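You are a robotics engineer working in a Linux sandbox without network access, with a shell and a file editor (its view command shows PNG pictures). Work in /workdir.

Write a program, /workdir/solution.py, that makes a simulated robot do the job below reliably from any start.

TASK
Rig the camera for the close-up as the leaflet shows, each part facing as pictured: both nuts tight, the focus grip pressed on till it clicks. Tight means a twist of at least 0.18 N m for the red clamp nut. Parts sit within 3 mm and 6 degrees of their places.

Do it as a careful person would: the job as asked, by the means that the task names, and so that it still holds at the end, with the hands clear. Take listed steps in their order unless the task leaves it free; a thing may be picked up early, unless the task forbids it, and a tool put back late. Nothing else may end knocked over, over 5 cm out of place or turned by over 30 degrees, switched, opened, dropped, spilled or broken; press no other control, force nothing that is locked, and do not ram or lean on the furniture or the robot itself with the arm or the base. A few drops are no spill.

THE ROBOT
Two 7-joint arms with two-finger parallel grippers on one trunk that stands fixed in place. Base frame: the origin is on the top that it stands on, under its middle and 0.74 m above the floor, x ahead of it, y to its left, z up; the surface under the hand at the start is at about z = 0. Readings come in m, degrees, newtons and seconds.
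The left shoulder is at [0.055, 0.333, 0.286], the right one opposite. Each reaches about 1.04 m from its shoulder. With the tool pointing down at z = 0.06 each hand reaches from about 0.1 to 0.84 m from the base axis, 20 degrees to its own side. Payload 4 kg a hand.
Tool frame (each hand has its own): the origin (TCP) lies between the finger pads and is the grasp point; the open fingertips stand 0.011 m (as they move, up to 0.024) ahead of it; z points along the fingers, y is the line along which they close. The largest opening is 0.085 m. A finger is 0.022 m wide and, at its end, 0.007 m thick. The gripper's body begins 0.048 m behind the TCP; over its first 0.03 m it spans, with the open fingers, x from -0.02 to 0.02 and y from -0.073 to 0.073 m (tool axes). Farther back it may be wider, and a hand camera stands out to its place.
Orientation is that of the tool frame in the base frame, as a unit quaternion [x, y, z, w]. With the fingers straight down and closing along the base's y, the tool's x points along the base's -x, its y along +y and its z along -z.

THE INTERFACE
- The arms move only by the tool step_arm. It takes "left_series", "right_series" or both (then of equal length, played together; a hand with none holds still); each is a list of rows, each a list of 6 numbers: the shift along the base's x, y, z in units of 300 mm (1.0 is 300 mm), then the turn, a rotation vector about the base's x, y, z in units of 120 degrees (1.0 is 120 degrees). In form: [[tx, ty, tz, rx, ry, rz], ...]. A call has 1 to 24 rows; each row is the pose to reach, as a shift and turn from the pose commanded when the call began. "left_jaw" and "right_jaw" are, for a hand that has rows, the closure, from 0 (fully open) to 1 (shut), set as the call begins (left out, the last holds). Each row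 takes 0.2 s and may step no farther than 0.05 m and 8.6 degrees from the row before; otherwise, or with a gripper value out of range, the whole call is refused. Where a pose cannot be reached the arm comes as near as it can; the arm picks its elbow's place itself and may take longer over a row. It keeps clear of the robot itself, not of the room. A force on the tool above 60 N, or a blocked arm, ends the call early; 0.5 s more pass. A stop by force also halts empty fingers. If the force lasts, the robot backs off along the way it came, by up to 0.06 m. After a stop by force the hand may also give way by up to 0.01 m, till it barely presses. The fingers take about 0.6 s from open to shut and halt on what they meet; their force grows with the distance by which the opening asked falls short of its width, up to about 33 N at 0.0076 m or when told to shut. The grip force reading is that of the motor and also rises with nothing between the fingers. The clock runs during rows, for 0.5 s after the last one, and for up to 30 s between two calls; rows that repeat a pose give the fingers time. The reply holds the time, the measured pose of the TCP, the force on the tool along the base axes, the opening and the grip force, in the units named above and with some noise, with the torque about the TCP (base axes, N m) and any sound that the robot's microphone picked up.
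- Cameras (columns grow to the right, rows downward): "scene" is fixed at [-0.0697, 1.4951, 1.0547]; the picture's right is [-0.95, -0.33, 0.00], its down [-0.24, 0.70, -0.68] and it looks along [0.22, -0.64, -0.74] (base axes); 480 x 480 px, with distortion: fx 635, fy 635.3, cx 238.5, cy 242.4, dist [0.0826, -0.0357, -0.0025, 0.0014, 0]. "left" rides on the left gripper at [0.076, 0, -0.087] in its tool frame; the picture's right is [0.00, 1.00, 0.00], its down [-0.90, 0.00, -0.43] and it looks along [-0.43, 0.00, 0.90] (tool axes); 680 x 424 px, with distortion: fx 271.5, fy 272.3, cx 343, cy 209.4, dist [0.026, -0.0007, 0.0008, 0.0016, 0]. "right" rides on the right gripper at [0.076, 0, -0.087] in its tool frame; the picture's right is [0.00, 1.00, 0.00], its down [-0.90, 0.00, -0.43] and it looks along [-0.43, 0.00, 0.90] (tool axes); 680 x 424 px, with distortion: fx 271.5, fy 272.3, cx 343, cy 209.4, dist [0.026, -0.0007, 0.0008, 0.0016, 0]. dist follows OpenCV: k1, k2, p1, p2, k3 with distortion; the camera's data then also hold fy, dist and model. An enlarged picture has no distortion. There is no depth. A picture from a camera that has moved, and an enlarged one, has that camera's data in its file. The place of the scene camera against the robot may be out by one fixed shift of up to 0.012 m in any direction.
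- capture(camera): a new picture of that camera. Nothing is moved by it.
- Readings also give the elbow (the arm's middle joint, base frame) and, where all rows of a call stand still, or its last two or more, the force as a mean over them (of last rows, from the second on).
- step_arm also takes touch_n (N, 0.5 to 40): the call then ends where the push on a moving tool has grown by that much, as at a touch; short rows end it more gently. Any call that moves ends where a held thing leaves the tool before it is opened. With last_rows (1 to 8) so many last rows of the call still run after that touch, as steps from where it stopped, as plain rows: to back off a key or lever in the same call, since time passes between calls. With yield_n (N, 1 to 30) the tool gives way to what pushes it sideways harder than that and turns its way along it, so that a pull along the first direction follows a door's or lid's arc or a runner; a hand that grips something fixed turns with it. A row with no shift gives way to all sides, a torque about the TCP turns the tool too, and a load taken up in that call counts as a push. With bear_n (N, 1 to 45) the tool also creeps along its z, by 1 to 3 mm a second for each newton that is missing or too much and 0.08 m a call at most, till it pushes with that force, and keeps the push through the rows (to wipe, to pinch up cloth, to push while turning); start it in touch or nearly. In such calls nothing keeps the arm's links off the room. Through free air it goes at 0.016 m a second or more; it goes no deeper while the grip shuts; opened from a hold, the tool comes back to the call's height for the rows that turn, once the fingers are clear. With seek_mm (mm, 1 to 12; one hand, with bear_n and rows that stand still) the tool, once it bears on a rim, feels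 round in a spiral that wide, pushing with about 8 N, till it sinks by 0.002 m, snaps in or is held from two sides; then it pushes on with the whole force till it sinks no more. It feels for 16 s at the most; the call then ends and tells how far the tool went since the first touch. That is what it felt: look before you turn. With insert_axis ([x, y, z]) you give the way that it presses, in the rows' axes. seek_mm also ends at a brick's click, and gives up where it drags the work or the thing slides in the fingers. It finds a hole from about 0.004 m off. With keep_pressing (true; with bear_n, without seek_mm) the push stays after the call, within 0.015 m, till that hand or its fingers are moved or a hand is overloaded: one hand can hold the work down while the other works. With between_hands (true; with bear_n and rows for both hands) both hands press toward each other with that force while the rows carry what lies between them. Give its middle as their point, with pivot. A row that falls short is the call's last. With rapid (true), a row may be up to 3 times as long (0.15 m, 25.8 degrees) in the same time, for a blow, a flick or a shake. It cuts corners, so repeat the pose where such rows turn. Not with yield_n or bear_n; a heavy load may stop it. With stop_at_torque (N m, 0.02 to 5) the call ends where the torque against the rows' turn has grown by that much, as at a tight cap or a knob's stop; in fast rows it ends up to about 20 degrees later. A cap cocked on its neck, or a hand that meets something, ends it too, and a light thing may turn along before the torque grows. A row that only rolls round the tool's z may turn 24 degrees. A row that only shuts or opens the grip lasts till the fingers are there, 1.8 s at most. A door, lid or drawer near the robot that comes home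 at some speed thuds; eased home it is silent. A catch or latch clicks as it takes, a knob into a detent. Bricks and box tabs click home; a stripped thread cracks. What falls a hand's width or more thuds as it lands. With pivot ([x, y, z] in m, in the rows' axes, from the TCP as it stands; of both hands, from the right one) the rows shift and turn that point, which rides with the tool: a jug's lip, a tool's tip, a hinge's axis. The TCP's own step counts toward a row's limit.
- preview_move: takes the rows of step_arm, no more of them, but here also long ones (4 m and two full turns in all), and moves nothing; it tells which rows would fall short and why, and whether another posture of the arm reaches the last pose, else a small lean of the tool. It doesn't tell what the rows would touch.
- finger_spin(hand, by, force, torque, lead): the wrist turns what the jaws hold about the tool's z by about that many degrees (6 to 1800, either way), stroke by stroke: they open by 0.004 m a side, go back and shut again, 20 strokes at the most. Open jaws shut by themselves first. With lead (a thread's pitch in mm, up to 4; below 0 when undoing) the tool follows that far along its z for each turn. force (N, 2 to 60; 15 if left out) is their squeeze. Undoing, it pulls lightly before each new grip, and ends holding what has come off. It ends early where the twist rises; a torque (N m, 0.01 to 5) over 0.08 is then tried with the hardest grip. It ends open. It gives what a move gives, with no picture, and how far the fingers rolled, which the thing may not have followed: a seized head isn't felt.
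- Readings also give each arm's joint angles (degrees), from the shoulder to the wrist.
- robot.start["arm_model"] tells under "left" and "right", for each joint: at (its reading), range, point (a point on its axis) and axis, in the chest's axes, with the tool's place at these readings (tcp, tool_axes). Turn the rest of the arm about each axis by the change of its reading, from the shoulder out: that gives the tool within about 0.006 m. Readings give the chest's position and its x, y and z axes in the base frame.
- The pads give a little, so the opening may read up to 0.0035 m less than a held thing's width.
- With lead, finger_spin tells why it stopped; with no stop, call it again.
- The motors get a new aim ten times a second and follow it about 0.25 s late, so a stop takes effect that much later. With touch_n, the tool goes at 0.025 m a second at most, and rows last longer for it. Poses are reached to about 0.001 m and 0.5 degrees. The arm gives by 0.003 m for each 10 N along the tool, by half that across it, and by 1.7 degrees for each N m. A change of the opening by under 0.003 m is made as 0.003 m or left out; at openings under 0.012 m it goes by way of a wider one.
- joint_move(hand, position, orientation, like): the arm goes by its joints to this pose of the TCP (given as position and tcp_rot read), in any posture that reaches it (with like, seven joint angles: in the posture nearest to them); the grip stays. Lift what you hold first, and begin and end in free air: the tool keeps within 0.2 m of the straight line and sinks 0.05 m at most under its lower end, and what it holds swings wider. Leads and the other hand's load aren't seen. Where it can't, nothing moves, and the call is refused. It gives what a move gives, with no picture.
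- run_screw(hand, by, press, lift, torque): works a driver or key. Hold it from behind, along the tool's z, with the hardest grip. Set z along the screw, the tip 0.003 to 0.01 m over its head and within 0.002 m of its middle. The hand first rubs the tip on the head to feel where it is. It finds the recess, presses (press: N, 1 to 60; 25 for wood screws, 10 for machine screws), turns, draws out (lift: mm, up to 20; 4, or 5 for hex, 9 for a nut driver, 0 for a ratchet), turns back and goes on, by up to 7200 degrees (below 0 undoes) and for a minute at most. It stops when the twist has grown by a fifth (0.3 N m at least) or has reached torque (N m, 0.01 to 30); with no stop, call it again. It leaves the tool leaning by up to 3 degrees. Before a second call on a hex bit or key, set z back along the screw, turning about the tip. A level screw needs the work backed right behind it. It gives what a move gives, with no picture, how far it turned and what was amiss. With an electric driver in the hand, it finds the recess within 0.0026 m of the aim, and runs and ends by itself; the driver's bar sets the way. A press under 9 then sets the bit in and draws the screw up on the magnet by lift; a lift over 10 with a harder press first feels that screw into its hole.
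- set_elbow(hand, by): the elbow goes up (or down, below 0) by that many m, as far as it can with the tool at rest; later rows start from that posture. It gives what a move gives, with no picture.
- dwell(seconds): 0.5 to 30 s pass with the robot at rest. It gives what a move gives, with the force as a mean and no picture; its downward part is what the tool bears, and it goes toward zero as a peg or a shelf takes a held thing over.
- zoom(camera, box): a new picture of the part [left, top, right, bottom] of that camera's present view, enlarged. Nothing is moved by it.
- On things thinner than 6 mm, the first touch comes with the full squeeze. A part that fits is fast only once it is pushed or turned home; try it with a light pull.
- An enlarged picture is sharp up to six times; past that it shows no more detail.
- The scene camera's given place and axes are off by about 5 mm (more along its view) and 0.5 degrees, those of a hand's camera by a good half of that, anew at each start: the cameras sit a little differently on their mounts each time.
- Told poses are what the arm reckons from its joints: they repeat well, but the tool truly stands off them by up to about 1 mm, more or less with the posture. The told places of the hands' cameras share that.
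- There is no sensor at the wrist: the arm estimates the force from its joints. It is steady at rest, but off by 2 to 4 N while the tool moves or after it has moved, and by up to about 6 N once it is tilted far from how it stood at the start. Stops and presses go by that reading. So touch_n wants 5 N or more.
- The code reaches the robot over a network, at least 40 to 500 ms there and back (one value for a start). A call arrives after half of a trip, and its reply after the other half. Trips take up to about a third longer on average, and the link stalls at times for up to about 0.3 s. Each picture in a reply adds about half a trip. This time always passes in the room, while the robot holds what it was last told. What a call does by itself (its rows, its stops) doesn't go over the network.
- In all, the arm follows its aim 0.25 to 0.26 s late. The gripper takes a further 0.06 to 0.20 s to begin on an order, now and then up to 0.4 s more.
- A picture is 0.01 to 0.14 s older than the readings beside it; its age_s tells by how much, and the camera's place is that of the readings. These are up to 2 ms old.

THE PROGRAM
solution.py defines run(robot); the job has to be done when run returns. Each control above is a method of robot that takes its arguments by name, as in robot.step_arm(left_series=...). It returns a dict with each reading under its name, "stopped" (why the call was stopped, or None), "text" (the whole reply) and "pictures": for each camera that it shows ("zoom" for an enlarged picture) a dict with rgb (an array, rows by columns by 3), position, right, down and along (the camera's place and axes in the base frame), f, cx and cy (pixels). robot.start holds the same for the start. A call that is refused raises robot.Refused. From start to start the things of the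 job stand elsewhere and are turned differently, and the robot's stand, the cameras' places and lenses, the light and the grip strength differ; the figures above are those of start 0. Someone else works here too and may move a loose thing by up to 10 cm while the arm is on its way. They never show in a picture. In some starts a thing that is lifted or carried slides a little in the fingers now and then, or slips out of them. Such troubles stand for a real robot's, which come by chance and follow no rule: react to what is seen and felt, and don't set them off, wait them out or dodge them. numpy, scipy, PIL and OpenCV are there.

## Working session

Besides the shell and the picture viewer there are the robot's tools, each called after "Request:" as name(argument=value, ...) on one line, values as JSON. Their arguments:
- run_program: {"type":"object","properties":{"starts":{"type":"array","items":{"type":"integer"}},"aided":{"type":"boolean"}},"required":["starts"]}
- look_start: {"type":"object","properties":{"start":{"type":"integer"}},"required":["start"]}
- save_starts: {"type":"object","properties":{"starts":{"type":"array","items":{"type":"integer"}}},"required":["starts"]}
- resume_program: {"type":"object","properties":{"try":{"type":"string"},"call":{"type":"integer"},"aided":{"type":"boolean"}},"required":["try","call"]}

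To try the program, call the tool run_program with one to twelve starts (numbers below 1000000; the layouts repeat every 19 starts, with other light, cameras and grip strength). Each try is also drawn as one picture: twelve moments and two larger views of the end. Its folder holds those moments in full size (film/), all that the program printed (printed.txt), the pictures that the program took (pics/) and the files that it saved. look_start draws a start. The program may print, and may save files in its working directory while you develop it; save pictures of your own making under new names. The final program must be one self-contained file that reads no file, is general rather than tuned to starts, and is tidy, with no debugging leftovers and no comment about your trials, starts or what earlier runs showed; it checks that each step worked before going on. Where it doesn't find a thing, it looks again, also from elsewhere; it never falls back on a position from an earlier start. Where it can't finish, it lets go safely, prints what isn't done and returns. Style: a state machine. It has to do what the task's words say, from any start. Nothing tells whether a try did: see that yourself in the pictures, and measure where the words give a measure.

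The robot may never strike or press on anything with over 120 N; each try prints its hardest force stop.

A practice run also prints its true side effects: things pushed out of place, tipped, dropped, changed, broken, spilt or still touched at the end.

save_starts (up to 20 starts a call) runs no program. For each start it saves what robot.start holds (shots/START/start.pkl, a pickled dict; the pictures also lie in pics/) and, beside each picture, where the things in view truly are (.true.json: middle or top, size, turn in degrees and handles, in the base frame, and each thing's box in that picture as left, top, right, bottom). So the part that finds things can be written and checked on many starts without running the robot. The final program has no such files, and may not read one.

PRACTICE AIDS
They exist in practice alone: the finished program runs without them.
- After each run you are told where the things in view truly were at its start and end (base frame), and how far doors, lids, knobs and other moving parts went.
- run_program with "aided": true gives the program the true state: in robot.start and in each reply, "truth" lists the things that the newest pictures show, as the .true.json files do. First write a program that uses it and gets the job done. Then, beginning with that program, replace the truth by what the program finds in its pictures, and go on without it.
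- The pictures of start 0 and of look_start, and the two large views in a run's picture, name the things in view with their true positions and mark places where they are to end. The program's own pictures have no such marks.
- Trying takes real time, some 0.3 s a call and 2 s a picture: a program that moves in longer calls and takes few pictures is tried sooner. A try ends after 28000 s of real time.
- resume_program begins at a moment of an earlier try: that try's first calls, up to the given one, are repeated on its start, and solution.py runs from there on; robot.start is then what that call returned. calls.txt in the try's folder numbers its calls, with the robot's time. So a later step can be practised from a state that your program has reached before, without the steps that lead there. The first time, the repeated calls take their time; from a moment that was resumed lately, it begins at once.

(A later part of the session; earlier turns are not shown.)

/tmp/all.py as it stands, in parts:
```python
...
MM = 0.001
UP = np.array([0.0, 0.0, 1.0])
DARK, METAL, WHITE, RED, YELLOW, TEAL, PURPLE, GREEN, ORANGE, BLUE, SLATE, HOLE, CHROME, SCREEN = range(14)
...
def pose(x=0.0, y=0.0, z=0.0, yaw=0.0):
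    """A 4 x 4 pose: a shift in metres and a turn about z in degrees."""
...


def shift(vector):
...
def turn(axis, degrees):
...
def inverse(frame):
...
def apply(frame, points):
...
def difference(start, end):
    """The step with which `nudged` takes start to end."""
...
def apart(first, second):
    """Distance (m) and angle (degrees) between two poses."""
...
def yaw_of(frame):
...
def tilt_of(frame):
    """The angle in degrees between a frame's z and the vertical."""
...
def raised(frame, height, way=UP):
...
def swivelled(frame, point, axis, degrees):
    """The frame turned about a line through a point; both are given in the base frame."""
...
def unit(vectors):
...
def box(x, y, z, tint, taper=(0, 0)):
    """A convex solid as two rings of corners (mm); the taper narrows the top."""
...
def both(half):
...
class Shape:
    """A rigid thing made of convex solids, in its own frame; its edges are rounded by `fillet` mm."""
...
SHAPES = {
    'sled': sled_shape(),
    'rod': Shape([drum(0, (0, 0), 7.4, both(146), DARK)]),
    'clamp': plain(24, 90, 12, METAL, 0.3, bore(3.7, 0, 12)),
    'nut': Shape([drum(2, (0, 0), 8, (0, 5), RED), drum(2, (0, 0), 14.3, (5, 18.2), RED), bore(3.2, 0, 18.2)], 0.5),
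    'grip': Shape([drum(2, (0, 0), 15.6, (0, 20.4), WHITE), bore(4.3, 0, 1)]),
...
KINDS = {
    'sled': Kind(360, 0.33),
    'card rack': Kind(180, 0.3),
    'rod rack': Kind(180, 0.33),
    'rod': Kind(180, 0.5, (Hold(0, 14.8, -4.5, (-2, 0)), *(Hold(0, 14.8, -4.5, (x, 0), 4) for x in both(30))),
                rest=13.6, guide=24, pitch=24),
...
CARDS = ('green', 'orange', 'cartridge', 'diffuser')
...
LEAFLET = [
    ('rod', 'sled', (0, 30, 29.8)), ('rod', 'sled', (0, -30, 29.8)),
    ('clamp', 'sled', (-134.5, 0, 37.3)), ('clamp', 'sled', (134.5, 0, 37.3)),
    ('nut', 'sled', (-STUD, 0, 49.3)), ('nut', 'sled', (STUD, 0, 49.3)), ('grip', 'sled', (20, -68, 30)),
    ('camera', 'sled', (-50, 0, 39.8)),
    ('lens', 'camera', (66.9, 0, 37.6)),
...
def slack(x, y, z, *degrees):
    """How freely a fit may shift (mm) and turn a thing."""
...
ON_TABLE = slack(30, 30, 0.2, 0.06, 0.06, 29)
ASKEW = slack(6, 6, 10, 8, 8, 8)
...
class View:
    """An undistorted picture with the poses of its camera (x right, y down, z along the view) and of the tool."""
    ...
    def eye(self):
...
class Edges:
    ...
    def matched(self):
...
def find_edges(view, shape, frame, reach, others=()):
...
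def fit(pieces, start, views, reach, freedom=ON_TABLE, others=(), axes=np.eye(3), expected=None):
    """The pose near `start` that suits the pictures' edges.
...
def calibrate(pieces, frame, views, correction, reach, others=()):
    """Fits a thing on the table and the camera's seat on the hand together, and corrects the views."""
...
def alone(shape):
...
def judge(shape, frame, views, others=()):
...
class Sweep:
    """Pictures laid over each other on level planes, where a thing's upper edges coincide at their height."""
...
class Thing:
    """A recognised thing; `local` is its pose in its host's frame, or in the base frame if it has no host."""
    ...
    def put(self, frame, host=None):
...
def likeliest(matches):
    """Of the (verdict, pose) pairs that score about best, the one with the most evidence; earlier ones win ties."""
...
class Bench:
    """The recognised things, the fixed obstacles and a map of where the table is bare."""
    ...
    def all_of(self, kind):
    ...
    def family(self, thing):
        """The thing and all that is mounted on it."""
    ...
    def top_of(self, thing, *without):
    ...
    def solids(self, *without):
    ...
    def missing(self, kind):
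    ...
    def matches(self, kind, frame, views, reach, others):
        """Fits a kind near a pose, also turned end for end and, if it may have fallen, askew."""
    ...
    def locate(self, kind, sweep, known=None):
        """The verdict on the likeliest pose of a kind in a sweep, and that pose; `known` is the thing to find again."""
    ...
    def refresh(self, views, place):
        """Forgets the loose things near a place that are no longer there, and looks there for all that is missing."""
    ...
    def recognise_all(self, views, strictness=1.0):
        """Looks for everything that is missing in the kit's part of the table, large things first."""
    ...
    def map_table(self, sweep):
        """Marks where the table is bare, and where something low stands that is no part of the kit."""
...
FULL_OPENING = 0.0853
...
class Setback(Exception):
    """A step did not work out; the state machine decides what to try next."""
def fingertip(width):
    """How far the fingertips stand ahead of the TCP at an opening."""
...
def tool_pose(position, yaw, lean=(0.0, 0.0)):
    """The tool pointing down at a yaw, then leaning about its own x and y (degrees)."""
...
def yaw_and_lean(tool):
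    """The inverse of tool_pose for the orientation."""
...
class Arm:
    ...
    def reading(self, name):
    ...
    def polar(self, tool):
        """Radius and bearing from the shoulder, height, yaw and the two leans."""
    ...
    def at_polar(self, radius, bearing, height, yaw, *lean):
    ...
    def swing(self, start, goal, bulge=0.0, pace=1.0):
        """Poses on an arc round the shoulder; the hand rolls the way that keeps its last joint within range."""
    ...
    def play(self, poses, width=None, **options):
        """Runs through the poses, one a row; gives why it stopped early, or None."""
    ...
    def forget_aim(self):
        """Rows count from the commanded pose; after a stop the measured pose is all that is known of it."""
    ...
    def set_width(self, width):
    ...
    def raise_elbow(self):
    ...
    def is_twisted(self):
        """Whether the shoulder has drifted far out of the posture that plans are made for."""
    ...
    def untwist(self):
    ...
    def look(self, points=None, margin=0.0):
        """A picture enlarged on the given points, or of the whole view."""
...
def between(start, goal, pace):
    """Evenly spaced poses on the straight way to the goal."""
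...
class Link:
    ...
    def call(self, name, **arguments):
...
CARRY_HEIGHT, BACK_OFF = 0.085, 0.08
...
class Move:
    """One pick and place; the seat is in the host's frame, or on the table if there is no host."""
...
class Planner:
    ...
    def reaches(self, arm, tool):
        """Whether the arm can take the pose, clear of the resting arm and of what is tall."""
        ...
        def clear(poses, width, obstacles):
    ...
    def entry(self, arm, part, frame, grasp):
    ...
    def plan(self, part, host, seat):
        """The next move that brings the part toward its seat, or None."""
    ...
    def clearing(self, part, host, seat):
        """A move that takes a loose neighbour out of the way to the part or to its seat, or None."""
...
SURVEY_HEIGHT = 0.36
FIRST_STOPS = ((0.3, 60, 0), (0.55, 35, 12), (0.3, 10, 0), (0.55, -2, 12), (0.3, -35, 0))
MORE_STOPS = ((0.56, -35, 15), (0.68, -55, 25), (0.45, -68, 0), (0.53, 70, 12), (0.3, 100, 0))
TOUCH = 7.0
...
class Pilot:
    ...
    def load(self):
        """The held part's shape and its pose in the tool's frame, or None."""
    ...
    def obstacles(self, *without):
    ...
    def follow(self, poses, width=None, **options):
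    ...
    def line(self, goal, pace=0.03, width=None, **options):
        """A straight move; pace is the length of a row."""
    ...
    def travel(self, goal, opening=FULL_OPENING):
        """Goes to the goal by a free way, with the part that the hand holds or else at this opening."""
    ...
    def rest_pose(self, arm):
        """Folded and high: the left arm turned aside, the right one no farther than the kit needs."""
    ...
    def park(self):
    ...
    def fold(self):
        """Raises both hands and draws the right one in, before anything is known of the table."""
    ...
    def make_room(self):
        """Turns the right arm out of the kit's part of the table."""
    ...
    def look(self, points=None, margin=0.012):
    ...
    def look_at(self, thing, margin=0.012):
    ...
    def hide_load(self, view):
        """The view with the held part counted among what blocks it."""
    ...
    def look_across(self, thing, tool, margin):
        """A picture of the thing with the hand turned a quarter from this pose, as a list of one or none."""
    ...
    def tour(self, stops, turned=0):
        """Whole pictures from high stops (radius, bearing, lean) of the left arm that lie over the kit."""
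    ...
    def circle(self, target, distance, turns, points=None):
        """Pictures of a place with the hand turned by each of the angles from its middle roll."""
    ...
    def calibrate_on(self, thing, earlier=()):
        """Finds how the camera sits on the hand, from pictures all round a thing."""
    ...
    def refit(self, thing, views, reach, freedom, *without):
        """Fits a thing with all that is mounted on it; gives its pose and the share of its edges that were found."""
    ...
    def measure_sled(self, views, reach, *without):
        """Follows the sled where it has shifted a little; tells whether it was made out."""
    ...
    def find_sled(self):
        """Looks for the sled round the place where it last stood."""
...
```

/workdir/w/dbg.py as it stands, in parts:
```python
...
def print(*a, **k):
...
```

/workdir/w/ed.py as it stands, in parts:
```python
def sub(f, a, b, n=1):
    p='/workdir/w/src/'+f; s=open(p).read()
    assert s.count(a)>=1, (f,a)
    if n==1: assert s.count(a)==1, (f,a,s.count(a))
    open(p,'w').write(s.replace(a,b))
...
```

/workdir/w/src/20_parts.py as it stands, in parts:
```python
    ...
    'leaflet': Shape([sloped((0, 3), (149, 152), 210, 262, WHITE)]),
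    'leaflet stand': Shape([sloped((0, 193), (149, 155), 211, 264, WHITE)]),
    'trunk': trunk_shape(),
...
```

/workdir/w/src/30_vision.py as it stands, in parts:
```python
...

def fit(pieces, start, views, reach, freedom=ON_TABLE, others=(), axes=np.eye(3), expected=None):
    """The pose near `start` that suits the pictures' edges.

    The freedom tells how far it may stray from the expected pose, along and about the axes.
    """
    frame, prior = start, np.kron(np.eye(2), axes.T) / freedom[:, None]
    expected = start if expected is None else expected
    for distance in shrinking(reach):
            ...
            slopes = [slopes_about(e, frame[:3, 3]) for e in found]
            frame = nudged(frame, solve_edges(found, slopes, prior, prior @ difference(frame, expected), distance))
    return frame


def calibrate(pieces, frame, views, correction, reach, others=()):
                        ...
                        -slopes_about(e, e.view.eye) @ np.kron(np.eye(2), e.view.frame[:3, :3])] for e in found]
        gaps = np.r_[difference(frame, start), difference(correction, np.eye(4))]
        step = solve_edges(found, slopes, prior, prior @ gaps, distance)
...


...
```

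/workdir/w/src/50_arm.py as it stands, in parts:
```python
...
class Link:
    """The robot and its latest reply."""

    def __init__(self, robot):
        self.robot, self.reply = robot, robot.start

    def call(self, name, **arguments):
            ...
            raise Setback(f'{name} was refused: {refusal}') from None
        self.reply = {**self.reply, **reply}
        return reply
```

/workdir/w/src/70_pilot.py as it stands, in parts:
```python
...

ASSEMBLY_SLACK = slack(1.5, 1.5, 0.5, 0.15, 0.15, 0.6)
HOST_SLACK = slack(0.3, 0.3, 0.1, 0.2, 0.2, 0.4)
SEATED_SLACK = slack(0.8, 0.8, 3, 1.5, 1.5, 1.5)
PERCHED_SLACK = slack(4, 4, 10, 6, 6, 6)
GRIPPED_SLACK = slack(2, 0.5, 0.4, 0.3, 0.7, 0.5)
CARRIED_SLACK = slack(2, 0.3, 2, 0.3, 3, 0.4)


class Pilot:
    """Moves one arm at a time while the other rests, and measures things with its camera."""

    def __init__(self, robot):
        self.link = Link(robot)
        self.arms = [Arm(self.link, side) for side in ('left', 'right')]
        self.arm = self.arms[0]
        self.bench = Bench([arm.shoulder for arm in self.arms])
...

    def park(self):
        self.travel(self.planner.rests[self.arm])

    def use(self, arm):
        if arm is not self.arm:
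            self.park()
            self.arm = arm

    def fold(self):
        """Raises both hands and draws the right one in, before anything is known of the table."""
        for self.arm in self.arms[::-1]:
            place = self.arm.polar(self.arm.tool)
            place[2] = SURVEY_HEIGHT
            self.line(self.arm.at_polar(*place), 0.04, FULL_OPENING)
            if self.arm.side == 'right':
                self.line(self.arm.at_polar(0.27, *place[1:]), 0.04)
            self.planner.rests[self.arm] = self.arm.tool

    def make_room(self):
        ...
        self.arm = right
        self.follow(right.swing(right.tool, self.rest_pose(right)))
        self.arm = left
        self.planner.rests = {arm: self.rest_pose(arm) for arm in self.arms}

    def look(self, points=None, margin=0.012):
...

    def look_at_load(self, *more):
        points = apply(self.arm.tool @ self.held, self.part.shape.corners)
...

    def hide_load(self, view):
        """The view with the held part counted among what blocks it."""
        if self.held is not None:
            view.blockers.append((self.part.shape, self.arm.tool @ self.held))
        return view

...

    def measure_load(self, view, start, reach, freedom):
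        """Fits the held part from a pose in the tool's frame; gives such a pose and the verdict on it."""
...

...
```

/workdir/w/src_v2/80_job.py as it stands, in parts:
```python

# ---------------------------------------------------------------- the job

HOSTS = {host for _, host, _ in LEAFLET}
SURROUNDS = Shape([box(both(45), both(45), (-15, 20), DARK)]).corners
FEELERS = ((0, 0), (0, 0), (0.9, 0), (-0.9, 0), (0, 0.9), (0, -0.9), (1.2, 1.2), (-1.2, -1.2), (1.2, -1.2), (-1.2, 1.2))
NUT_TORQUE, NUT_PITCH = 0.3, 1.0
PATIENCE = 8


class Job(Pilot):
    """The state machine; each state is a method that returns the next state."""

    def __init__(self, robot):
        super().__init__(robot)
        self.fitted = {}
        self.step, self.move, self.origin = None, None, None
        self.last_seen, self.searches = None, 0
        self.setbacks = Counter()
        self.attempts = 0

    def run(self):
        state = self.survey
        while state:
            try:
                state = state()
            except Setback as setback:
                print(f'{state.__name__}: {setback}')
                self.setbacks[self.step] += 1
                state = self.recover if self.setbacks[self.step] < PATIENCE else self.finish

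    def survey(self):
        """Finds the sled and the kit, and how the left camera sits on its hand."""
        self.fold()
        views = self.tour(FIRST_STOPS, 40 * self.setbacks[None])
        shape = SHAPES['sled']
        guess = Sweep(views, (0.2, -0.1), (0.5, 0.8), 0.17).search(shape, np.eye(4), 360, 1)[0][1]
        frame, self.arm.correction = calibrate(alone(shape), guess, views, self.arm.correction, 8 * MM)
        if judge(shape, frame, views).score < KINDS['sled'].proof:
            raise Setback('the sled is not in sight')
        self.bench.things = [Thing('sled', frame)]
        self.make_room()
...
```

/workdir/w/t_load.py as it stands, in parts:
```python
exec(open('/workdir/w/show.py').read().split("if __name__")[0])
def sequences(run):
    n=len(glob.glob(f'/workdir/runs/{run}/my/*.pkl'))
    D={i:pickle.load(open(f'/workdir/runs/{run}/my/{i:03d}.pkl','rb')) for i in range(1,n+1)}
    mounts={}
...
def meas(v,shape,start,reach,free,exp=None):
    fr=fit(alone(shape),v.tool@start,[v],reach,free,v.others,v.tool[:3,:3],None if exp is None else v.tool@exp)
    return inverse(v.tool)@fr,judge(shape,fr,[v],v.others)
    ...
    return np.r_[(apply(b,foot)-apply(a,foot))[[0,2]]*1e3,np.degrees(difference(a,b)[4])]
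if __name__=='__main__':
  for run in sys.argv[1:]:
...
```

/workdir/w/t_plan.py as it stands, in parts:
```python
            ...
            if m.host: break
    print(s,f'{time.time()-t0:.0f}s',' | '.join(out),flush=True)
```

```bash
cd /workdir; python3 - <<'E'
exec(open('/workdir/w/ed.py').read())
cut(T,"ASSEMBLY_SLACK","class Pilot",'''ASSEMBLY_SLACK = slack(1.5, 1.5, 0.5, 0.15, 0.15, 0.6)
HOST_SLACK = slack(0.3, 0.3, 0.1, 0.2, 0.2, 0.4)
TIPPING_SLACK = slack(0.3, 0.3, 2, 3, 3, 0.4)
SEATED_SLACK = slack(0.8, 0.8, 3, 1.5, 1.5, 1.5)
GRIPPED_SLACK = slack(2, 0.5, 0.4, 0.3, 0.7, 0.5)
SETTLED_SLACK = slack(0.3, 0.3, 0.8, 0.3, 1.2, 0.4)

# How a part may slide between the pads: along gravity and sideways (mm), round the closing axis (degrees);
# then the freedom of the fit from there, and how much better than no slide it has to suit the picture.
SLIDES = ([(down, 0, 0, slack(0.3, 0.3, 2, 0.3, 1, 0.4), 1.07) for down in (2.5, 5, 7.5, 10, 13, -3)]
          + [(down, 0, angle, slack(0.3, 0.3, 2, 0.3, 5, 0.4), 1.14) for down in (0, 4) for angle in (-12, -7, -3, 3, 7, 12)]
          + [(0, aside, 0, slack(3, 0.3, 1, 0.3, 1, 0.4), 1.14) for aside in (-6, -3, 3, 6)])


''')
sub(T,'''    def park(self):
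        self.travel(self.planner.rests[self.arm])

    def use(self, arm):
        if arm is not self.arm:
            self.park()
            self.arm = arm
''','''    def park(self):
        self.travel(self.planner.rests[self.arm])

    def use(self, arm):
        """Makes an arm the working one, with its usual posture; its hand has to be empty."""
        if arm is not self.arm:
            self.park()
            self.arm = arm
        if arm.is_twisted():
            radius, bearing, _, yaw, *_ = arm.polar(arm.tool)
            with suppress(Setback):
                self.travel(arm.at_polar(min(radius, 0.45), bearing, SURVEY_HEIGHT, yaw))
            if arm.tool[2, 3] < SURVEY_HEIGHT - 0.03:
                arm.play(between(arm.aim, raised(arm.aim, SURVEY_HEIGHT - arm.aim[2, 3]), 0.03), touch_n=2 * TOUCH)
            if arm.tool[2, 3] > SURVEY_HEIGHT - 0.05:
                arm.untwist()
''')
sub(T,"""        self.follow(right.swing(right.tool, self.rest_pose(right)))
        self.arm = left
""","""        self.follow(right.swing(right.tool, self.rest_pose(right)))
        right.raise_elbow()
        self.arm = left
""")
sub(T,"view.blockers.append((self.part.shape, self.arm.tool @ self.held))\n        return view","return View(view.rgb, view.frame, view.f, *view.centre, view.blockers + [(self.part.shape, view.tool @ self.held)])\n        return view")
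cut(T,"    def measure_load",None,'''    def fit_load(self, view, start, reach, freedom):
        """Fits the held part from a pose in the tool's frame, turning it about the pads; gives such a pose."""
        pads = view.tool @ pose(z=fingertip(self.arm.width) - 8 * MM)
        offset = inverse(pads) @ view.tool @ start
        pads = fit([(self.part.shape, offset)], pads, [view], reach, freedom, self.obstacles(), pads[:3, :3])
        return inverse(view.tool) @ pads @ offset

    def track_load(self, view):
        """Notices where the held part has slid in the fingers; the edges that a slide would move count the most."""
        def rating(held):
            edges = find_edges(view, shape, view.tool @ held, MM, others)
            telling = edges.matched[np.abs(edges.normals @ view.tool[:3, 1]) < 0.7] if edges else []
            verdict = judge(shape, view.tool @ held, [view], others)
            return (verdict.edges + sum(telling) / (len(telling) + 1)) * (0.3 + 0.7 * verdict.colours)

        shape, others = self.part.shape, self.obstacles()
        gravity, pads = -view.tool[2, :3] * [1, 0, 1], UP * (fingertip(self.arm.width) - 8 * MM)
        settled = self.fit_load(view, self.held, 1.5 * MM, SETTLED_SLACK)
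        options = [(rating(settled), settled)]
        for down, aside, angle, freedom, doubt in SLIDES if self.part.kind != 'rod' else ():
            start = shift((gravity * down + [aside, 0, 0]) * MM) @ swivelled(self.held, pads, (0, 1, 0), angle)
            held = self.fit_load(view, start, 2.5 * MM, freedom)
            options.append((rating(held) / doubt, held))
        note('load', options[0][0], max(o[0] for o in options), difference(self.held, max(options, key=lambda o: o[0])[1]) * [1e3, 1e3, 1e3, 57, 57, 57])
        self.held = max(options, key=lambda option: option[0])[1]

    def is_tipped(self, thing, view):
        """Whether a long thing that lies loose on its seat is seen pressed down at one end."""
        believed, local = thing.frame, thing.local
        fits = []
        for angle in (0, -4, 4, -8, 8):
            thing.put(raised(believed, abs(angle) * 0.5 * MM) @ turn((1, 0, 0), angle), thing.host)
            fits.append(self.refit(thing, [view], 2 * MM, TIPPING_SLACK if angle else HOST_SLACK))
        thing.local = local
        frame, share = max(fits, key=lambda pair: pair[1])
        note('tipped', fits[0][1], share, apart(frame, believed))
        return apart(frame, believed)[1] > 2.2 and share > fits[0][1] + 0.1

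    def appraise(self, part, goal, views):
        """Fits a part on its seat and perched over it; gives the verdict on the likelier pose, and that pose."""
        shape, guide, others = part.shape, min(KINDS[part.kind].guide, 25) * MM, self.obstacles(part)
        perches = [raised(goal, guide * share) for share in (0.5, 1)]
        for axis, length in zip(((0, 1, 0), (1, 0, 0)), shape.high - shape.low):
            angle = min(math.degrees(guide / length), 20)
            perches += [raised(goal, guide / 2) @ turn(axis, side) for side in both(angle)]
        frames = [fit(alone(shape), goal, views, 3 * MM, SEATED_SLACK, others)]
        frames += [fit(alone(shape), start, views, 6 * MM, ASKEW, others) for start in perches]
        seated, *perched = [(judge(shape, frame, views, others), frame) for frame in frames]
        rival = max(perched, key=lambda pair: pair[0].score)
        note('appraise', seated[0], (inverse(goal) @ seated[1])[:3, 3] * 1e3, rival[0], apart(goal, rival[1]))
        return rival if rival[0].edges > seated[0].edges + 0.1 and rival[0].score > seated[0].score else seated
''')
open('/workdir/w/src/'+J,'w').write('''

# ---------------------------------------------------------------- the job

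HOSTS = {host for _, host, _ in LEAFLET}
FASTENERS = ('nut', 'grip')
SURROUNDS = Shape([box(both(45), both(45), (-15, 20), DARK)]).corners
FEELERS = ((0, 0), (0, 0), (1.1, 0), (-1.1, 0), (0, 0.9), (0, -0.9), (2.4, 0), (-2.4, 0), (4, 0), (-4, 0))
NUT_TORQUE, NUT_PITCH = 0.3, 1.0
PATIENCE, MOST_ROUNDS = 10, 24


class Job(Pilot):
    """The state machine; each state is a method that returns the next state."""

    def __init__(self, robot):
        super().__init__(robot)
        self.fitted = {}
        self.step, self.move, self.origin = None, None, None
        self.lost_at, self.searches = None, 0
        self.setbacks, self.rounds, self.fastenings = Counter(), Counter(), Counter()
        self.attempts = 0
        self.review_due = False

    def run(self):
        state = self.survey
        while state:
            try:
                state = state()
            except Setback as setback:
                print(f'{state.__name__}: {setback}')
                self.setbacks[self.step] += 1
                state = self.recover if self.setbacks[self.step] < PATIENCE else self.finish

    def seat_of(self, step):
        """The host of a step's part, and the part's pose in the host's frame."""
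        _, host, place = LEAFLET[step]
        return self.bench.all_of(host)[0], shift(np.array(place) * MM)

    def goal_of(self, step):
        host, seat = self.seat_of(step)
        return host.frame @ seat

    # ---- finding things

    def survey(self):
        """Finds the sled and the kit, and how the left camera sits on its hand."""
        self.fold()
        views = self.tour(FIRST_STOPS, 40 * self.setbacks[None])
        shape = SHAPES['sled']
        guess = Sweep(views, (0.2, -0.1), (0.5, 0.8), 0.17).search(shape, np.eye(4), 360, 1)[0][1]
        frame, self.arm.correction = calibrate(alone(shape), guess, views, self.arm.correction, 8 * MM)
        if judge(shape, frame, views).score < KINDS['sled'].proof:
            raise Setback('the sled is not in sight')
        self.bench.things = [Thing('sled', frame)]
        self.make_room()
        views += self.tour(MORE_STOPS)
        self.travel(tool_pose((frame[0, 3] + 0.05, frame[1, 3], SURVEY_HEIGHT), 180, (0, 30)))
        views.append(self.look())
        self.calibrate_on(self.bench.sled, views)
        self.bench.map_table(self.bench.recognise_all(views))
        return self.search if any(self.bench.missing(kind) for kind, _, _ in LEAFLET) else self.choose

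    def lose(self, part, place=None, fallen=False):
        """Strikes a part, with all on it, from what is known, to be looked for round a place."""
        self.lost_at = (part.centre if place is None else place) * [1, 1, 0]
        for member in self.bench.family(part):
            self.bench.things.remove(member)
            self.fitted = {step: thing for step, thing in self.fitted.items() if thing is not member}
            if fallen:
                self.bench.fallen.add(member.kind)

    def look_round(self):
        """Looks for what is missing round the place where it was lost."""
        place, self.lost_at = self.lost_at, None
        self.bench.refresh(self.circle(place, 0.2, (-120, -40, 40, 120)), place)
        note('looked round', [kind for kind in KINDS if self.bench.missing(kind)])
        return self.choose

    def search(self):
        """Looks for what is missing over the whole table, each time from other sides."""
        self.searches += 1
        views = self.tour(FIRST_STOPS + MORE_STOPS, 70 * (-1) ** self.searches)
        for rack in self.bench.all_of('card rack') if any(self.bench.missing(kind) for kind in CARDS) else ():
            views += self.circle(rack.centre, 0.16, (-110, 0, 110), apply(rack.frame, rack.shape.corners * 1.5))
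        self.bench.recognise_all(views, 0.8)
        note('searched', [kind for kind in KINDS if self.bench.missing(kind)])
        kind = LEAFLET[self.step or 0][0]
        if self.bench.missing(kind):
            self.bench.fallen.add(kind)
            raise Setback(f'the {kind} is not in sight')
        return self.choose

    # ---- picking

    def choose(self):
        """Plans the next move toward the leaflet's first open step."""
        if self.lost_at is not None:
            return self.look_round
        if self.review_due:
            return self.review
        open_steps = [step for step in range(len(LEAFLET)) if step not in self.fitted]
        if not open_steps or self.rounds[open_steps[0]] == MOST_ROUNDS:
            return self.finish
        self.step = open_steps[0]
        self.rounds[self.step] += 1
        kind, (host, seat) = LEAFLET[self.step][0], self.seat_of(self.step)
        parts = [part for part in self.bench.all_of(kind) if part not in self.fitted.values()]
        if not parts:
            return self.search
        for self.part in parts:
            if self.part.host and self.is_home(self.part, self.part.frame, host.frame @ seat):
                return self.examine
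        parts = [part for part in parts if part.host] or parts
        moves = [move for move in (self.planner.plan(part, host, seat) for part in parts) if move]
        if not moves and self.setbacks[self.step]:
            moves = [move for move in (self.planner.clearing(part, host, seat) for part in parts) if move]
        if not moves:
            self.planner.failed.clear()
            self.lose(parts[0])
            raise Setback(f'no hand can take the {kind}')
        self.move = min(moves, key=lambda move: move.cost)
        self.part = self.move.part
        self.use(self.move.arm)
        if not self.arm.calibrated:
            self.calibrate_on(self.bench.sled if self.move.host else self.part)
        return self.inspect

    def inspect(self):
        """Measures the part closely, just before taking it."""
        move, part = self.move, self.part
        hover = raised(part.frame @ move.grasp.tool, BACK_OFF, move.entry.way)
        is_round = not KINDS[part.kind].period and part.kind not in self.bench.fallen
        views = [] if is_round else self.look_across(part, hover, 0.02)
        self.travel(hover, move.entry.opening)
        views.append(self.look_at(part, 0.02))
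        verdict, frame = self.bench.locate(part.kind, Sweep(views, part.centre - 0.04, part.centre + 0.04, 0.16), part)
        latest = judge(part.shape, frame, views[-1:], self.obstacles(part))
        note('inspect', verdict, latest, apart(frame, part.frame), frame[:3, 3] * 1e3, tilt_of(frame))
        if verdict.score < 0.36 or verdict.colours < 0.3 or latest.score < 0.3:
            self.bench.rejected.append((part.kind, part.frame))
            self.lose(part)
            raise Setback(f'the {part.kind} is not where it was')
        distance, angle = apart(frame, part.frame)
        if is_round:
            frame, angle = frame @ pose(yaw=yaw_of(part.frame) - yaw_of(frame)), 0
        part.put(frame, part.host)
        move.entry = self.planner.entry(self.arm, part, frame, move.grasp)
        return self.grasp if move.entry and distance < 0.012 and angle < 30 else self.choose

    def grasp(self):
        """Closes the fingers on the part and lifts it clear."""
        move, arm, part = self.move, self.arm, self.part
        tool = part.frame @ move.grasp.tool
        self.origin = Move(arm, part, move.grasp, None, None, part.frame, move.entry, 0.0)
        self.line(raised(tool, BACK_OFF - 0.01, move.entry.way), width=move.entry.opening)
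        stopped = arm.play(between(arm.aim, tool, 0.005), touch_n=TOUCH)
        if stopped and apart(arm.tool, tool)[0] > 2 * MM:
            self.planner.failed.append((arm, move.grasp, part.frame))
            raise Setback(f'the fingers met something on their way to the {part.kind}')
        arm.set_width(0)
        note('gripped', stopped, arm.width, arm.reading('grip_force'), difference(tool, arm.tool) * 1e3)
        if not self.is_gripped():
            raise Setback(f'the fingers did not close on the {part.kind}')
        view = self.look(self.round_pads(part.frame))
        held = self.fit_load(view, inverse(view.tool) @ part.frame, 3 * MM, GRIPPED_SLACK)
        verdict = judge(part.shape, view.tool @ held, [view], self.obstacles(part))
        note('in hand', verdict, difference(inverse(move.grasp.tool), held) * [1e3, 1e3, 1e3, 57, 57, 57])
        if verdict.edges < 0.5 and self.setbacks[self.step] < 3:
            raise Setback(f'the {part.kind} does not lie between the fingers as it should')
        self.held = held
        top = raised(arm.aim, move.entry.straight)
        self.follow(between(arm.aim, top, 0.008) + between(top, raised(top, BACK_OFF / 2, move.entry.way), 0.02))
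        return self.carry

    def is_gripped(self):
        width = self.move.grasp.width
        return max(width - 4.5 * MM, 1.5 * MM) < self.arm.width < width + 2.5 * MM

    def check_grip(self):
        if not self.is_gripped():
            raise Setback(f'the {self.part.kind} has left the hand')

    # ---- placing

    def seat_tool(self, height):
        """The tool's pose that holds the part this high over its goal."""
        return raised(self.move.goal, height) @ inverse(self.held)

    def mouth(self):
        """How high over its goal the part meets its guides."""
        return KINDS[self.part.kind].guide * MM if self.move.host else self.move.exit.straight - 6 * MM

    def carry(self):
        """Brings the part high over its goal and makes sure of the sled and of the part's seat in the hand."""
        move, shape = self.move, self.part.shape
        low = self.mouth() + 0.02
        over = self.bench.top_of(self.bench.sled, self.part) + 0.015 - move.goal[2, 3] - shape.low[2]
        high = move.host and over > low and self.planner.reaches(self.arm, self.seat_tool(over))
        self.travel(self.seat_tool(over if high else low))
        self.check_grip()
        self.track_load(self.look(self.round_pads(self.arm.tool @ self.held)))
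        if move.host and not self.measure_sled([self.hide_load(self.look(apply(move.goal, SURROUNDS * 1.8)))], 5 * MM):
            self.find_sled()
            fittings = self.planner.fittings(self.part, move.host, move.seat, (self.arm, move.grasp))
            self.move = fittings[0] if fittings else self.origin
            self.travel(self.seat_tool(self.mouth() + 0.02))
        self.line(self.seat_tool(self.mouth() + 0.02), 0.02)
        self.attempts = 0
        return self.align

    def look_at_seat(self):
        """A picture of the held part together with its seat."""
        seat = apply(raised(self.move.goal, self.mouth() / 2), SURROUNDS)
        return self.look(np.vstack([self.round_pads(self.arm.tool @ self.held), seat]))

    def align(self):
        """Measures the held part and its seat in one picture, just above the guides."""
        move = self.move
        if self.arm.play(between(self.arm.aim, self.seat_tool(self.mouth() + 0.006), 0.005), touch_n=TOUCH):
            self.line(raised(self.arm.aim, 0.006))
        self.check_grip()
        view = self.look_at_seat()
        self.track_load(view)
        view = self.hide_load(view)
        if move.host:
            if not self.measure_sled([view], 2.5 * MM):
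                raise Setback('the sled is not where it was')
            if move.host.host:
                frame, share = self.refit(move.host, [view], 1.5 * MM, HOST_SLACK)
                note('host', share, difference(move.host.frame, frame) * 1e3)
                move.host.put(frame, move.host.host)
        return self.insert

    def insert(self):
        """Lowers the part into its guides, a little to another side at each new attempt."""
        move, arm, mouth = self.move, self.arm, self.mouth()
        drop = KINDS[self.part.kind].drop * MM if move.host else 0.0
        aside = unit(self.seat_tool(0)[:3, :2].T * [1, 1, 0]).T @ FEELERS[self.attempts] * MM
        above, entered, seated = (raised(self.seat_tool(height), 1, aside)
                                  for height in (mouth + 0.004, max(mouth - 0.005, drop), drop))
        self.line(above, 0.01)
        stopped = arm.play(between(above, entered, 0.0015) + between(entered, seated, 0.003), touch_n=TOUCH)
        note('inserted', self.attempts, stopped, difference(seated, arm.tool) * 1e3, arm.reading('wrist_force'))
        self.check_grip()
        short = arm.tool[2, 3] - seated[2, 3]
        if not move.host:
            return self.release if short < max(mouth - 0.003, 0.01) else self.retry
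        if short > max(mouth - drop - 0.005, 0.002):
            return self.retry
        if short > 0.004:
            arm.play(between(arm.aim, seated, 0.002), touch_n=2 * TOUCH)
            note('pushed', difference(seated, arm.tool) * 1e3)
        return self.settle

    def settle(self):
        """Before letting go, looks whether the part has given way in the fingers or has tipped the bar."""
        self.check_grip()
        before, view = self.held, self.look_at_seat()
        self.track_load(view)
        distance, angle = apart(view.tool @ self.held, self.move.goal)
        tipped = any(self.move.host in self.bench.family(bar) and self.is_tipped(bar, self.hide_load(view))
                     for bar in self.bench.all_of('bar'))
        note('settle', distance, angle, tipped)
        perched = self.part.kind == 'rod' and distance > 0.008
        return self.retry if tipped or perched or angle > 5 and apart(before, self.held)[1] > 4 else self.release

    def retry(self):
        """Lifts the part off the rim that it has met, for another attempt."""
        self.attempts += 1
        self.line(raised(self.arm.aim, max(self.seat_tool(self.mouth() + 0.004)[2, 3] - self.arm.aim[2, 3], 0.004)), 0.005)
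        if self.attempts == len(FEELERS):
            raise Setback(f'the {self.part.kind} does not go in')
        return self.align if self.attempts % 3 == 1 else self.insert

    def release(self):
        """Opens the fingers and backs off."""
        move = self.move
        self.arm.set_width(move.exit.opening)
        self.part.put(self.goal_of(self.step) if move.host else move.goal, move.host)
        self.held = None
        self.line(raised(self.arm.aim, BACK_OFF, move.exit.way), 0.015)
        return self.verify if move.host else self.choose

    # ---- fastening

    def tighten(self):
        """Runs the nut down, centring the hand between turns, till the twist has stopped it twice running."""
        arm, stops = self.arm, 0
        tool = raised(self.move.goal @ self.move.grasp.tool, -2.5 * MM)
        self.travel(raised(tool, 0.04), 0.046)
        self.line(raised(tool, 2 * MM), 0.005, touch_n=2 * TOUCH)
        for _ in range(9):
            self.line(tool_pose(tool[:3, 3], yaw_and_lean(arm.tool)[0]), 0.01)
            reply = self.link.call('finger_spin', hand=arm.side, by=120 if stops else 720, torque=NUT_TORQUE, lead=NUT_PITCH)
            arm.forget_aim()
            arm.set_width(0.042)
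            note('spin', (arm.tool - tool)[:3, 3] * 1e3, reply['text'])
            stops = stops + 1 if 'twist' in (reply['stopped'] or '') else 0
            if stops == 2:
                self.fastenings[self.part] += 1
                self.line(raised(arm.aim, BACK_OFF), 0.015)
                return self.verify
        raise Setback('the nut does not come tight')

    def press(self):
        """Presses the focus grip on with the shut fingertips till it is heard to snap in."""
        goal, yaw = self.move.goal, yaw_and_lean(self.move.goal @ self.move.grasp.tool)[0]
        tool = tool_pose(goal[:3, 3] + UP * (self.part.shape.high[2] + fingertip(0)), yaw)
        self.travel(raised(tool, 0.04), 0.0)
        self.line(raised(tool, 0.012), 0.01, 0.0)
        self.arm.play(between(self.arm.aim, raised(tool, -0.015), 0.0015), touch_n=36)
        note('pressed', difference(tool, self.arm.tool) * 1e3, self.arm.reading('wrist_force'))
        self.line(raised(tool, 0.004), 0.004)
        self.line(raised(tool, BACK_OFF - 0.015), 0.02, 0.05)
        if 'snap' not in self.link.heard and self.setbacks[self.step] < 2:
            raise Setback('the focus grip did not click')
        self.fastenings[self.part] += 1
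        return self.verify

    # ---- checking

    def is_home(self, part, frame, goal):
        """Whether a pose counts as on the seat; a nut or grip stands higher till it has been fastened."""
        x, y, z = (inverse(goal) @ frame)[:3, 3]
        if part.kind in FASTENERS and not self.fastenings[part]:
            return math.hypot(x, y) < 3 * MM and -3 * MM < z < 10 * MM
        angle = tilt_of(frame) if part.kind in FASTENERS else apart(frame, goal)[1]
        return math.hypot(x, y) < 3 * MM and abs(z) < 3 * MM and angle < 5

    def accept(self, frame):
        """Takes the part as being on its seat, and goes on to fasten it or to the next step."""
        part = self.part
        if part.kind in FASTENERS and not self.fastenings[part]:
            return self.tighten if part.kind == 'nut' else self.press
        part.put(frame if part.kind in HOSTS else self.goal_of(self.step), part.host)
        self.fitted[self.step] = part
        self.bench.fallen.discard(part.kind)
        self.review_due |= len(self.fitted) == len(LEAFLET) and self.reviews < 3
        return self.choose

    def verify(self):
        """Looks from where the hand stands whether the part sits on its seat."""
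        part = self.part
        views = [self.look_at(part, 0.04)]
        if part.kind in HOSTS or part.kind == 'rod':
            views += self.look_across(part, self.arm.tool, 0.04)
        self.measure_sled(views, 3 * MM, part)
        goal = self.goal_of(self.step)
        verdict, frame = self.appraise(part, goal, views)
        return self.accept(frame) if verdict.edges > 0.58 and self.is_home(part, frame, goal) else self.examine

    def examine(self):
        """Looks at a doubtful part from three sides; one that is not on its seat is taken again from where it is."""
        part = self.part
        points = part.centre + (apply(part.frame, part.shape.corners) - part.centre) * 1.1 + SURROUNDS * 0.7
        views = self.circle(part.centre, 0.12, (-100, 0, 100), points)
        if not self.measure_sled(views, 5 * MM, part):
            self.find_sled()
            raise Setback('the sled was not where it had been')
        goal = self.goal_of(self.step)
        verdict, frame = self.appraise(part, goal, views)
        if verdict.score < 0.28:
            self.lose(part, fallen=True)
            self.review_due = True
            raise Setback(f'the {part.kind} has come off its seat')
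        if self.is_home(part, frame, goal) and verdict.edges > 0.45 or self.fastenings[part] > 1:
            return self.accept(frame)
        if self.fastenings[part]:
            return self.tighten if part.kind == 'nut' else self.press
        if self.is_home(part, frame, goal):
            self.lose(part, fallen=True)
        else:
            part.put(frame, part.host)
            self.bench.fallen.add(part.kind)
        raise Setback(f'the {part.kind} is not on its seat')

    def review(self):
        """Looks over the rig from all sides; a step whose part seems amiss is opened again."""
        self.review_due = False
        self.reviews += 1
        self.use(self.arms[0])
        sled = self.bench.sled
        points = np.vstack([apply(member.frame, member.shape.corners) for member in self.bench.family(sled)])
        views = self.circle(sled.centre, self.bench.top_of(sled) + 0.05, (-135, -45, 45, 135), points)
        if not self.measure_sled(views, 5 * MM):
            self.review_due = True
            self.find_sled()
            raise Setback('the sled was not where it had been')
        clamped = any(part.kind == 'nut' for part in self.fitted.values())
        for step, part in list(self.fitted.items()):
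            if part.kind not in FASTENERS + (('rod', 'clamp') if clamped else ()):
                goal = self.goal_of(step)
                verdict, frame = self.appraise(part, goal, views)
                if verdict.edges < 0.5 or not self.is_home(part, frame, goal):
                    print(f'review: the {part.kind} needs a closer look')
                    del self.fitted[step]
        return self.choose

    # ---- when things go wrong

    def recover(self):
        """Gets the hand clear after a setback, and takes up the work again."""
        arm = self.arm
        arm.forget_aim()
        if not self.bench.stands:
            return self.survey
        if self.held is not None and self.is_gripped():
            self.line(raised(arm.aim, max(self.seat_tool(self.mouth() + 0.02)[2, 3] - arm.aim[2, 3], 0.005)), 0.008)
            if self.move is not self.origin and (self.attempts == len(FEELERS) or self.setbacks[self.step] % 2 == 0):
                self.planner.failed.append((arm, self.move.grasp, self.origin.seat))
                self.move = self.origin
            return self.carry
        if self.held is not None:
            self.lose(self.part, apply(arm.tool @ self.held, self.part.shape.middle), fallen=True)
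            self.held = None
            self.review_due = bool(self.fitted)
        arm.set_width(min(arm.width + 0.012, FULL_OPENING))
        if arm.tool[2, 3] < 0.25:
            self.line(raised(arm.aim, 0.06, -arm.tool[:3, 2]), 0.015)
        return self.choose

    def set_down(self):
        """Lowers the held part till it touches, over the place that it came from if there is a way, and lets go."""
        self.move = self.origin
        with suppress(Setback):
            self.line(raised(self.arm.aim, 0.03), 0.008, touch_n=2 * TOUCH)
            self.travel(self.seat_tool(self.mouth() + 0.02))
        lowest = apply(self.arm.aim @ self.held, self.part.shape.vertices)[:, 2].min()
        self.arm.play(between(self.arm.aim, raised(self.arm.aim, -lowest), 0.004), touch_n=TOUCH)
        self.release()

    def finish(self):
        """Leaves the hands empty and clear, and tells what is not done."""
        undone = [LEAFLET[step][0] for step in range(len(LEAFLET)) if step not in self.fitted]
        print('not fitted: ' + ', '.join(undone) if undone else 'the camera is rigged')
        with suppress(Setback):
            if self.held is not None:
                self.set_down()
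        with suppress(Setback):
            self.park()
        return None


def run(robot):
    Job(robot).run()
''')
sub(J,"        self.review_due = False\n\n    def run","        self.review_due, self.reviews = False, 0\n\n    def run")
cut(T,"    def look_at_load","    def hide_load",'''    def round_pads(self, frame):
        """The corners of the part at this pose, as far as they lie near the fingers."""
        return np.clip(apply(frame, self.part.shape.corners), *(self.arm.tool[:3, 3] + side for side in both(0.09)))

''')
sub(T,"        pads = fit([(self.part.shape, offset)], pads, [view], reach, freedom, self.obstacles(), pads[:3, :3])","        pads = fit([(self.part.shape, offset)], pads, [view], reach, freedom, self.obstacles(self.part), pads[:3, :3])")
sub(A,'''    """The robot and its latest reply."""

    def __init__(self, robot):
        self.robot, self.reply = robot, robot.start
''','''    """The robot, its latest readings and all that it has heard."""

    def __init__(self, robot):
        self.robot, self.reply, self.heard = robot, robot.start, ''
''')
sub(A,"        self.reply = {**self.reply, **reply}\n","        self.reply = {**self.reply, **reply}\n        self.heard += reply['text'].partition('heard:')[2].partition('\\n')[0]\n")
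sub(V,'''def fit(pieces, start, views, reach, freedom=ON_TABLE, others=(), axes=np.eye(3), expected=None):
    """The pose near `start` that suits the pictures' edges.

    The freedom tells how far it may stray from the expected pose, along and about the axes.
    """
    frame, prior = start, np.kron(np.eye(2), axes.T) / freedom[:, None]
    expected = start if expected is None else expected''','''def fit(pieces, start, views, reach, freedom=ON_TABLE, others=(), axes=np.eye(3)):
    """The pose near `start` that suits the pictures' edges; it strays only so freely along and about the axes."""
    frame, prior = start, np.kron(np.eye(2), axes.T) / freedom[:, None]''')
sub(V,"difference(frame, expected)","difference(frame, start)")
E
sed -i 's/,None if exp is None else v.tool@exp//' w/t_load.py
cat > w/t_insp.py <<'E'
exec(open('/workdir/w/show.py').read().split("if __name__")[0])
class FakeP(Pilot):
    def __init__(s,v):
        s.bench=Bench([np.array([.06,.33,0]),np.array([.06,-.33,0])]); T=[Thing(k,f) for k,f,h in v.d['things']]
        for t,(k,f,h) in zip(T,v.d['things']):
            if h is not None: t.put(f,T[h]) if T[h].host is None or True else 0
        for _ in range(3):
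            for t,(k,f,h) in zip(T,v.d['things']):
                if h is not None: t.put(f,T[h])
        s.bench.things=T; s.bench.stands=[(SHAPES['leaflet stand'],f) for f in v.d['stands']]; s.part=T[v.d['part']] if v.d['part'] is not None else None; s.held=None
LOG=[]
def note(*a): LOG.append(a)
def groups(run,state):
    n=len(glob.glob(f'/workdir/runs/{run}/my/*.pkl')); g=[]
    for i in range(1,n+2):
        d=pickle.load(open(f'/workdir/runs/{run}/my/{i:03d}.pkl','rb'))[4] if i<=n else None
        if g and (d is None or d['state']!=state or d['part']!=g[0].d['part'] or len(g)==2 and state=='inspect'): yield g; g=[]
        if d and d['state']==state: v=view(run,i); v.n=i; g.append(v)
def fv(v): return f'e{v.edges:.2f} c{v.colours:.2f} s{v.score:.2f}'
if __name__=='__main__':
  for run in sys.argv[2:]:
    t0=time.time(); lo=[]
    if sys.argv[1]=='i':
      for g in groups(run,'inspect'):
        p=FakeP(g[-1]); part=p.part; b=p.bench
        v0,f0=likeliest(b.matches(part.kind,part.frame,g,8*MM,b.solids(part)))
        v1,f1=b.locate(part.kind,Sweep(g,part.centre-.04,part.centre+.04,.16),part)
        b.fallen.add(part.kind)
        v2,f2=b.locate(part.kind,Sweep(g,part.centre-.04,part.centre+.04,.16),part)
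        d1,d2=apart(f0,f1),apart(f0,f2); lo.append(f'{part.kind[:4]} {v1.score:.2f}')
        if max(d1[0],d2[0])>.0005 or tilt_of(f2)>1 or v1.score<.45 or (KINDS[part.kind].period==360 and apart(f1,part.frame)[1]>20): print(run[9:],g[-1].n,part.kind,fv(v0),'|',fv(v1),f'{d1[0]*1e3:.1f} {d1[1]:.0f} |',fv(v2),f'{d2[0]*1e3:.1f} {d2[1]:.0f} tilt {tilt_of(f2):.0f}',flush=True)
    else:
      for g in groups(run,'verify'):
        p=FakeP(g[-1]); part=p.part; p.measure_sled(g,3*MM,part); goal=part.frame
        v,f=p.appraise(part,goal,g); a=LOG[-1]; d=apart(goal,f); lo.append(f'{part.kind[:4]} {v.edges:.2f}/{a[3].edges:.2f}')
        if v.edges<.66 or d[0]>.0016 or d[1]>2.5: print(run[9:],g[-1].n,part.kind,fv(a[1]),'rival',fv(a[3]),'->',(inverse(goal)@f)[:3,3].round(4)*1e3,f'{d[1]:.1f}',flush=True)
    print(run,f'{time.time()-t0:.0f}s',len(lo))
E
export OMP_NUM_THREADS=1; (python3 w/t_insp.py i 021_start1 021_start3 021_start0 > /tmp/a.txt 2>&1 &  python3 w/t_insp.py v 021_start0 021_start1 021_start2 021_start3 021_start7 > /tmp/b.txt 2>&1; wait); cat /tmp/a.txt /tmp/b.txt | sed -E 's/ +/ /g' | cut -c1-200 | head -70
```

```text
1 94 battery e0.86 c0.96 s0.80 | e0.86 c0.96 s0.80 0.0 0 | e0.94 c0.97 s0.88 0.8 1 tilt 1
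021_start1 26s 19
3 64 nut e0.44 c0.38 s0.24 | e0.45 c0.38 s0.24 0.0 1 | e0.45 c0.38 s0.24 0.0 1 tilt 0
021_start3 6s 10
0 42 rod e0.66 c0.85 s0.56 | e0.66 c0.85 s0.56 0.0 0 | e0.84 c0.74 s0.66 24.6 0 tilt 0
021_start0 5s 8
Traceback (most recent call last):
 File "/workdir/w/t_insp.py", line 35, in <module>
 v,f=p.appraise(part,goal,g); a=LOG[-1]; d=apart(goal,f); lo.append(f'{part.kind[:4]} {v.edges:.2f}/{a[3].edges:.2f}')
 ^^^^^^^^^^
AttributeError: 'FakeP' object has no attribute 'appraise'Traceback (most recent call last):
  File "<stdin>", line 2, in <module>
  File "<string>", line 8, in cut
AssertionError: ('70_pilot.py', 'ASSEMBLY_SLACK', 2)
```

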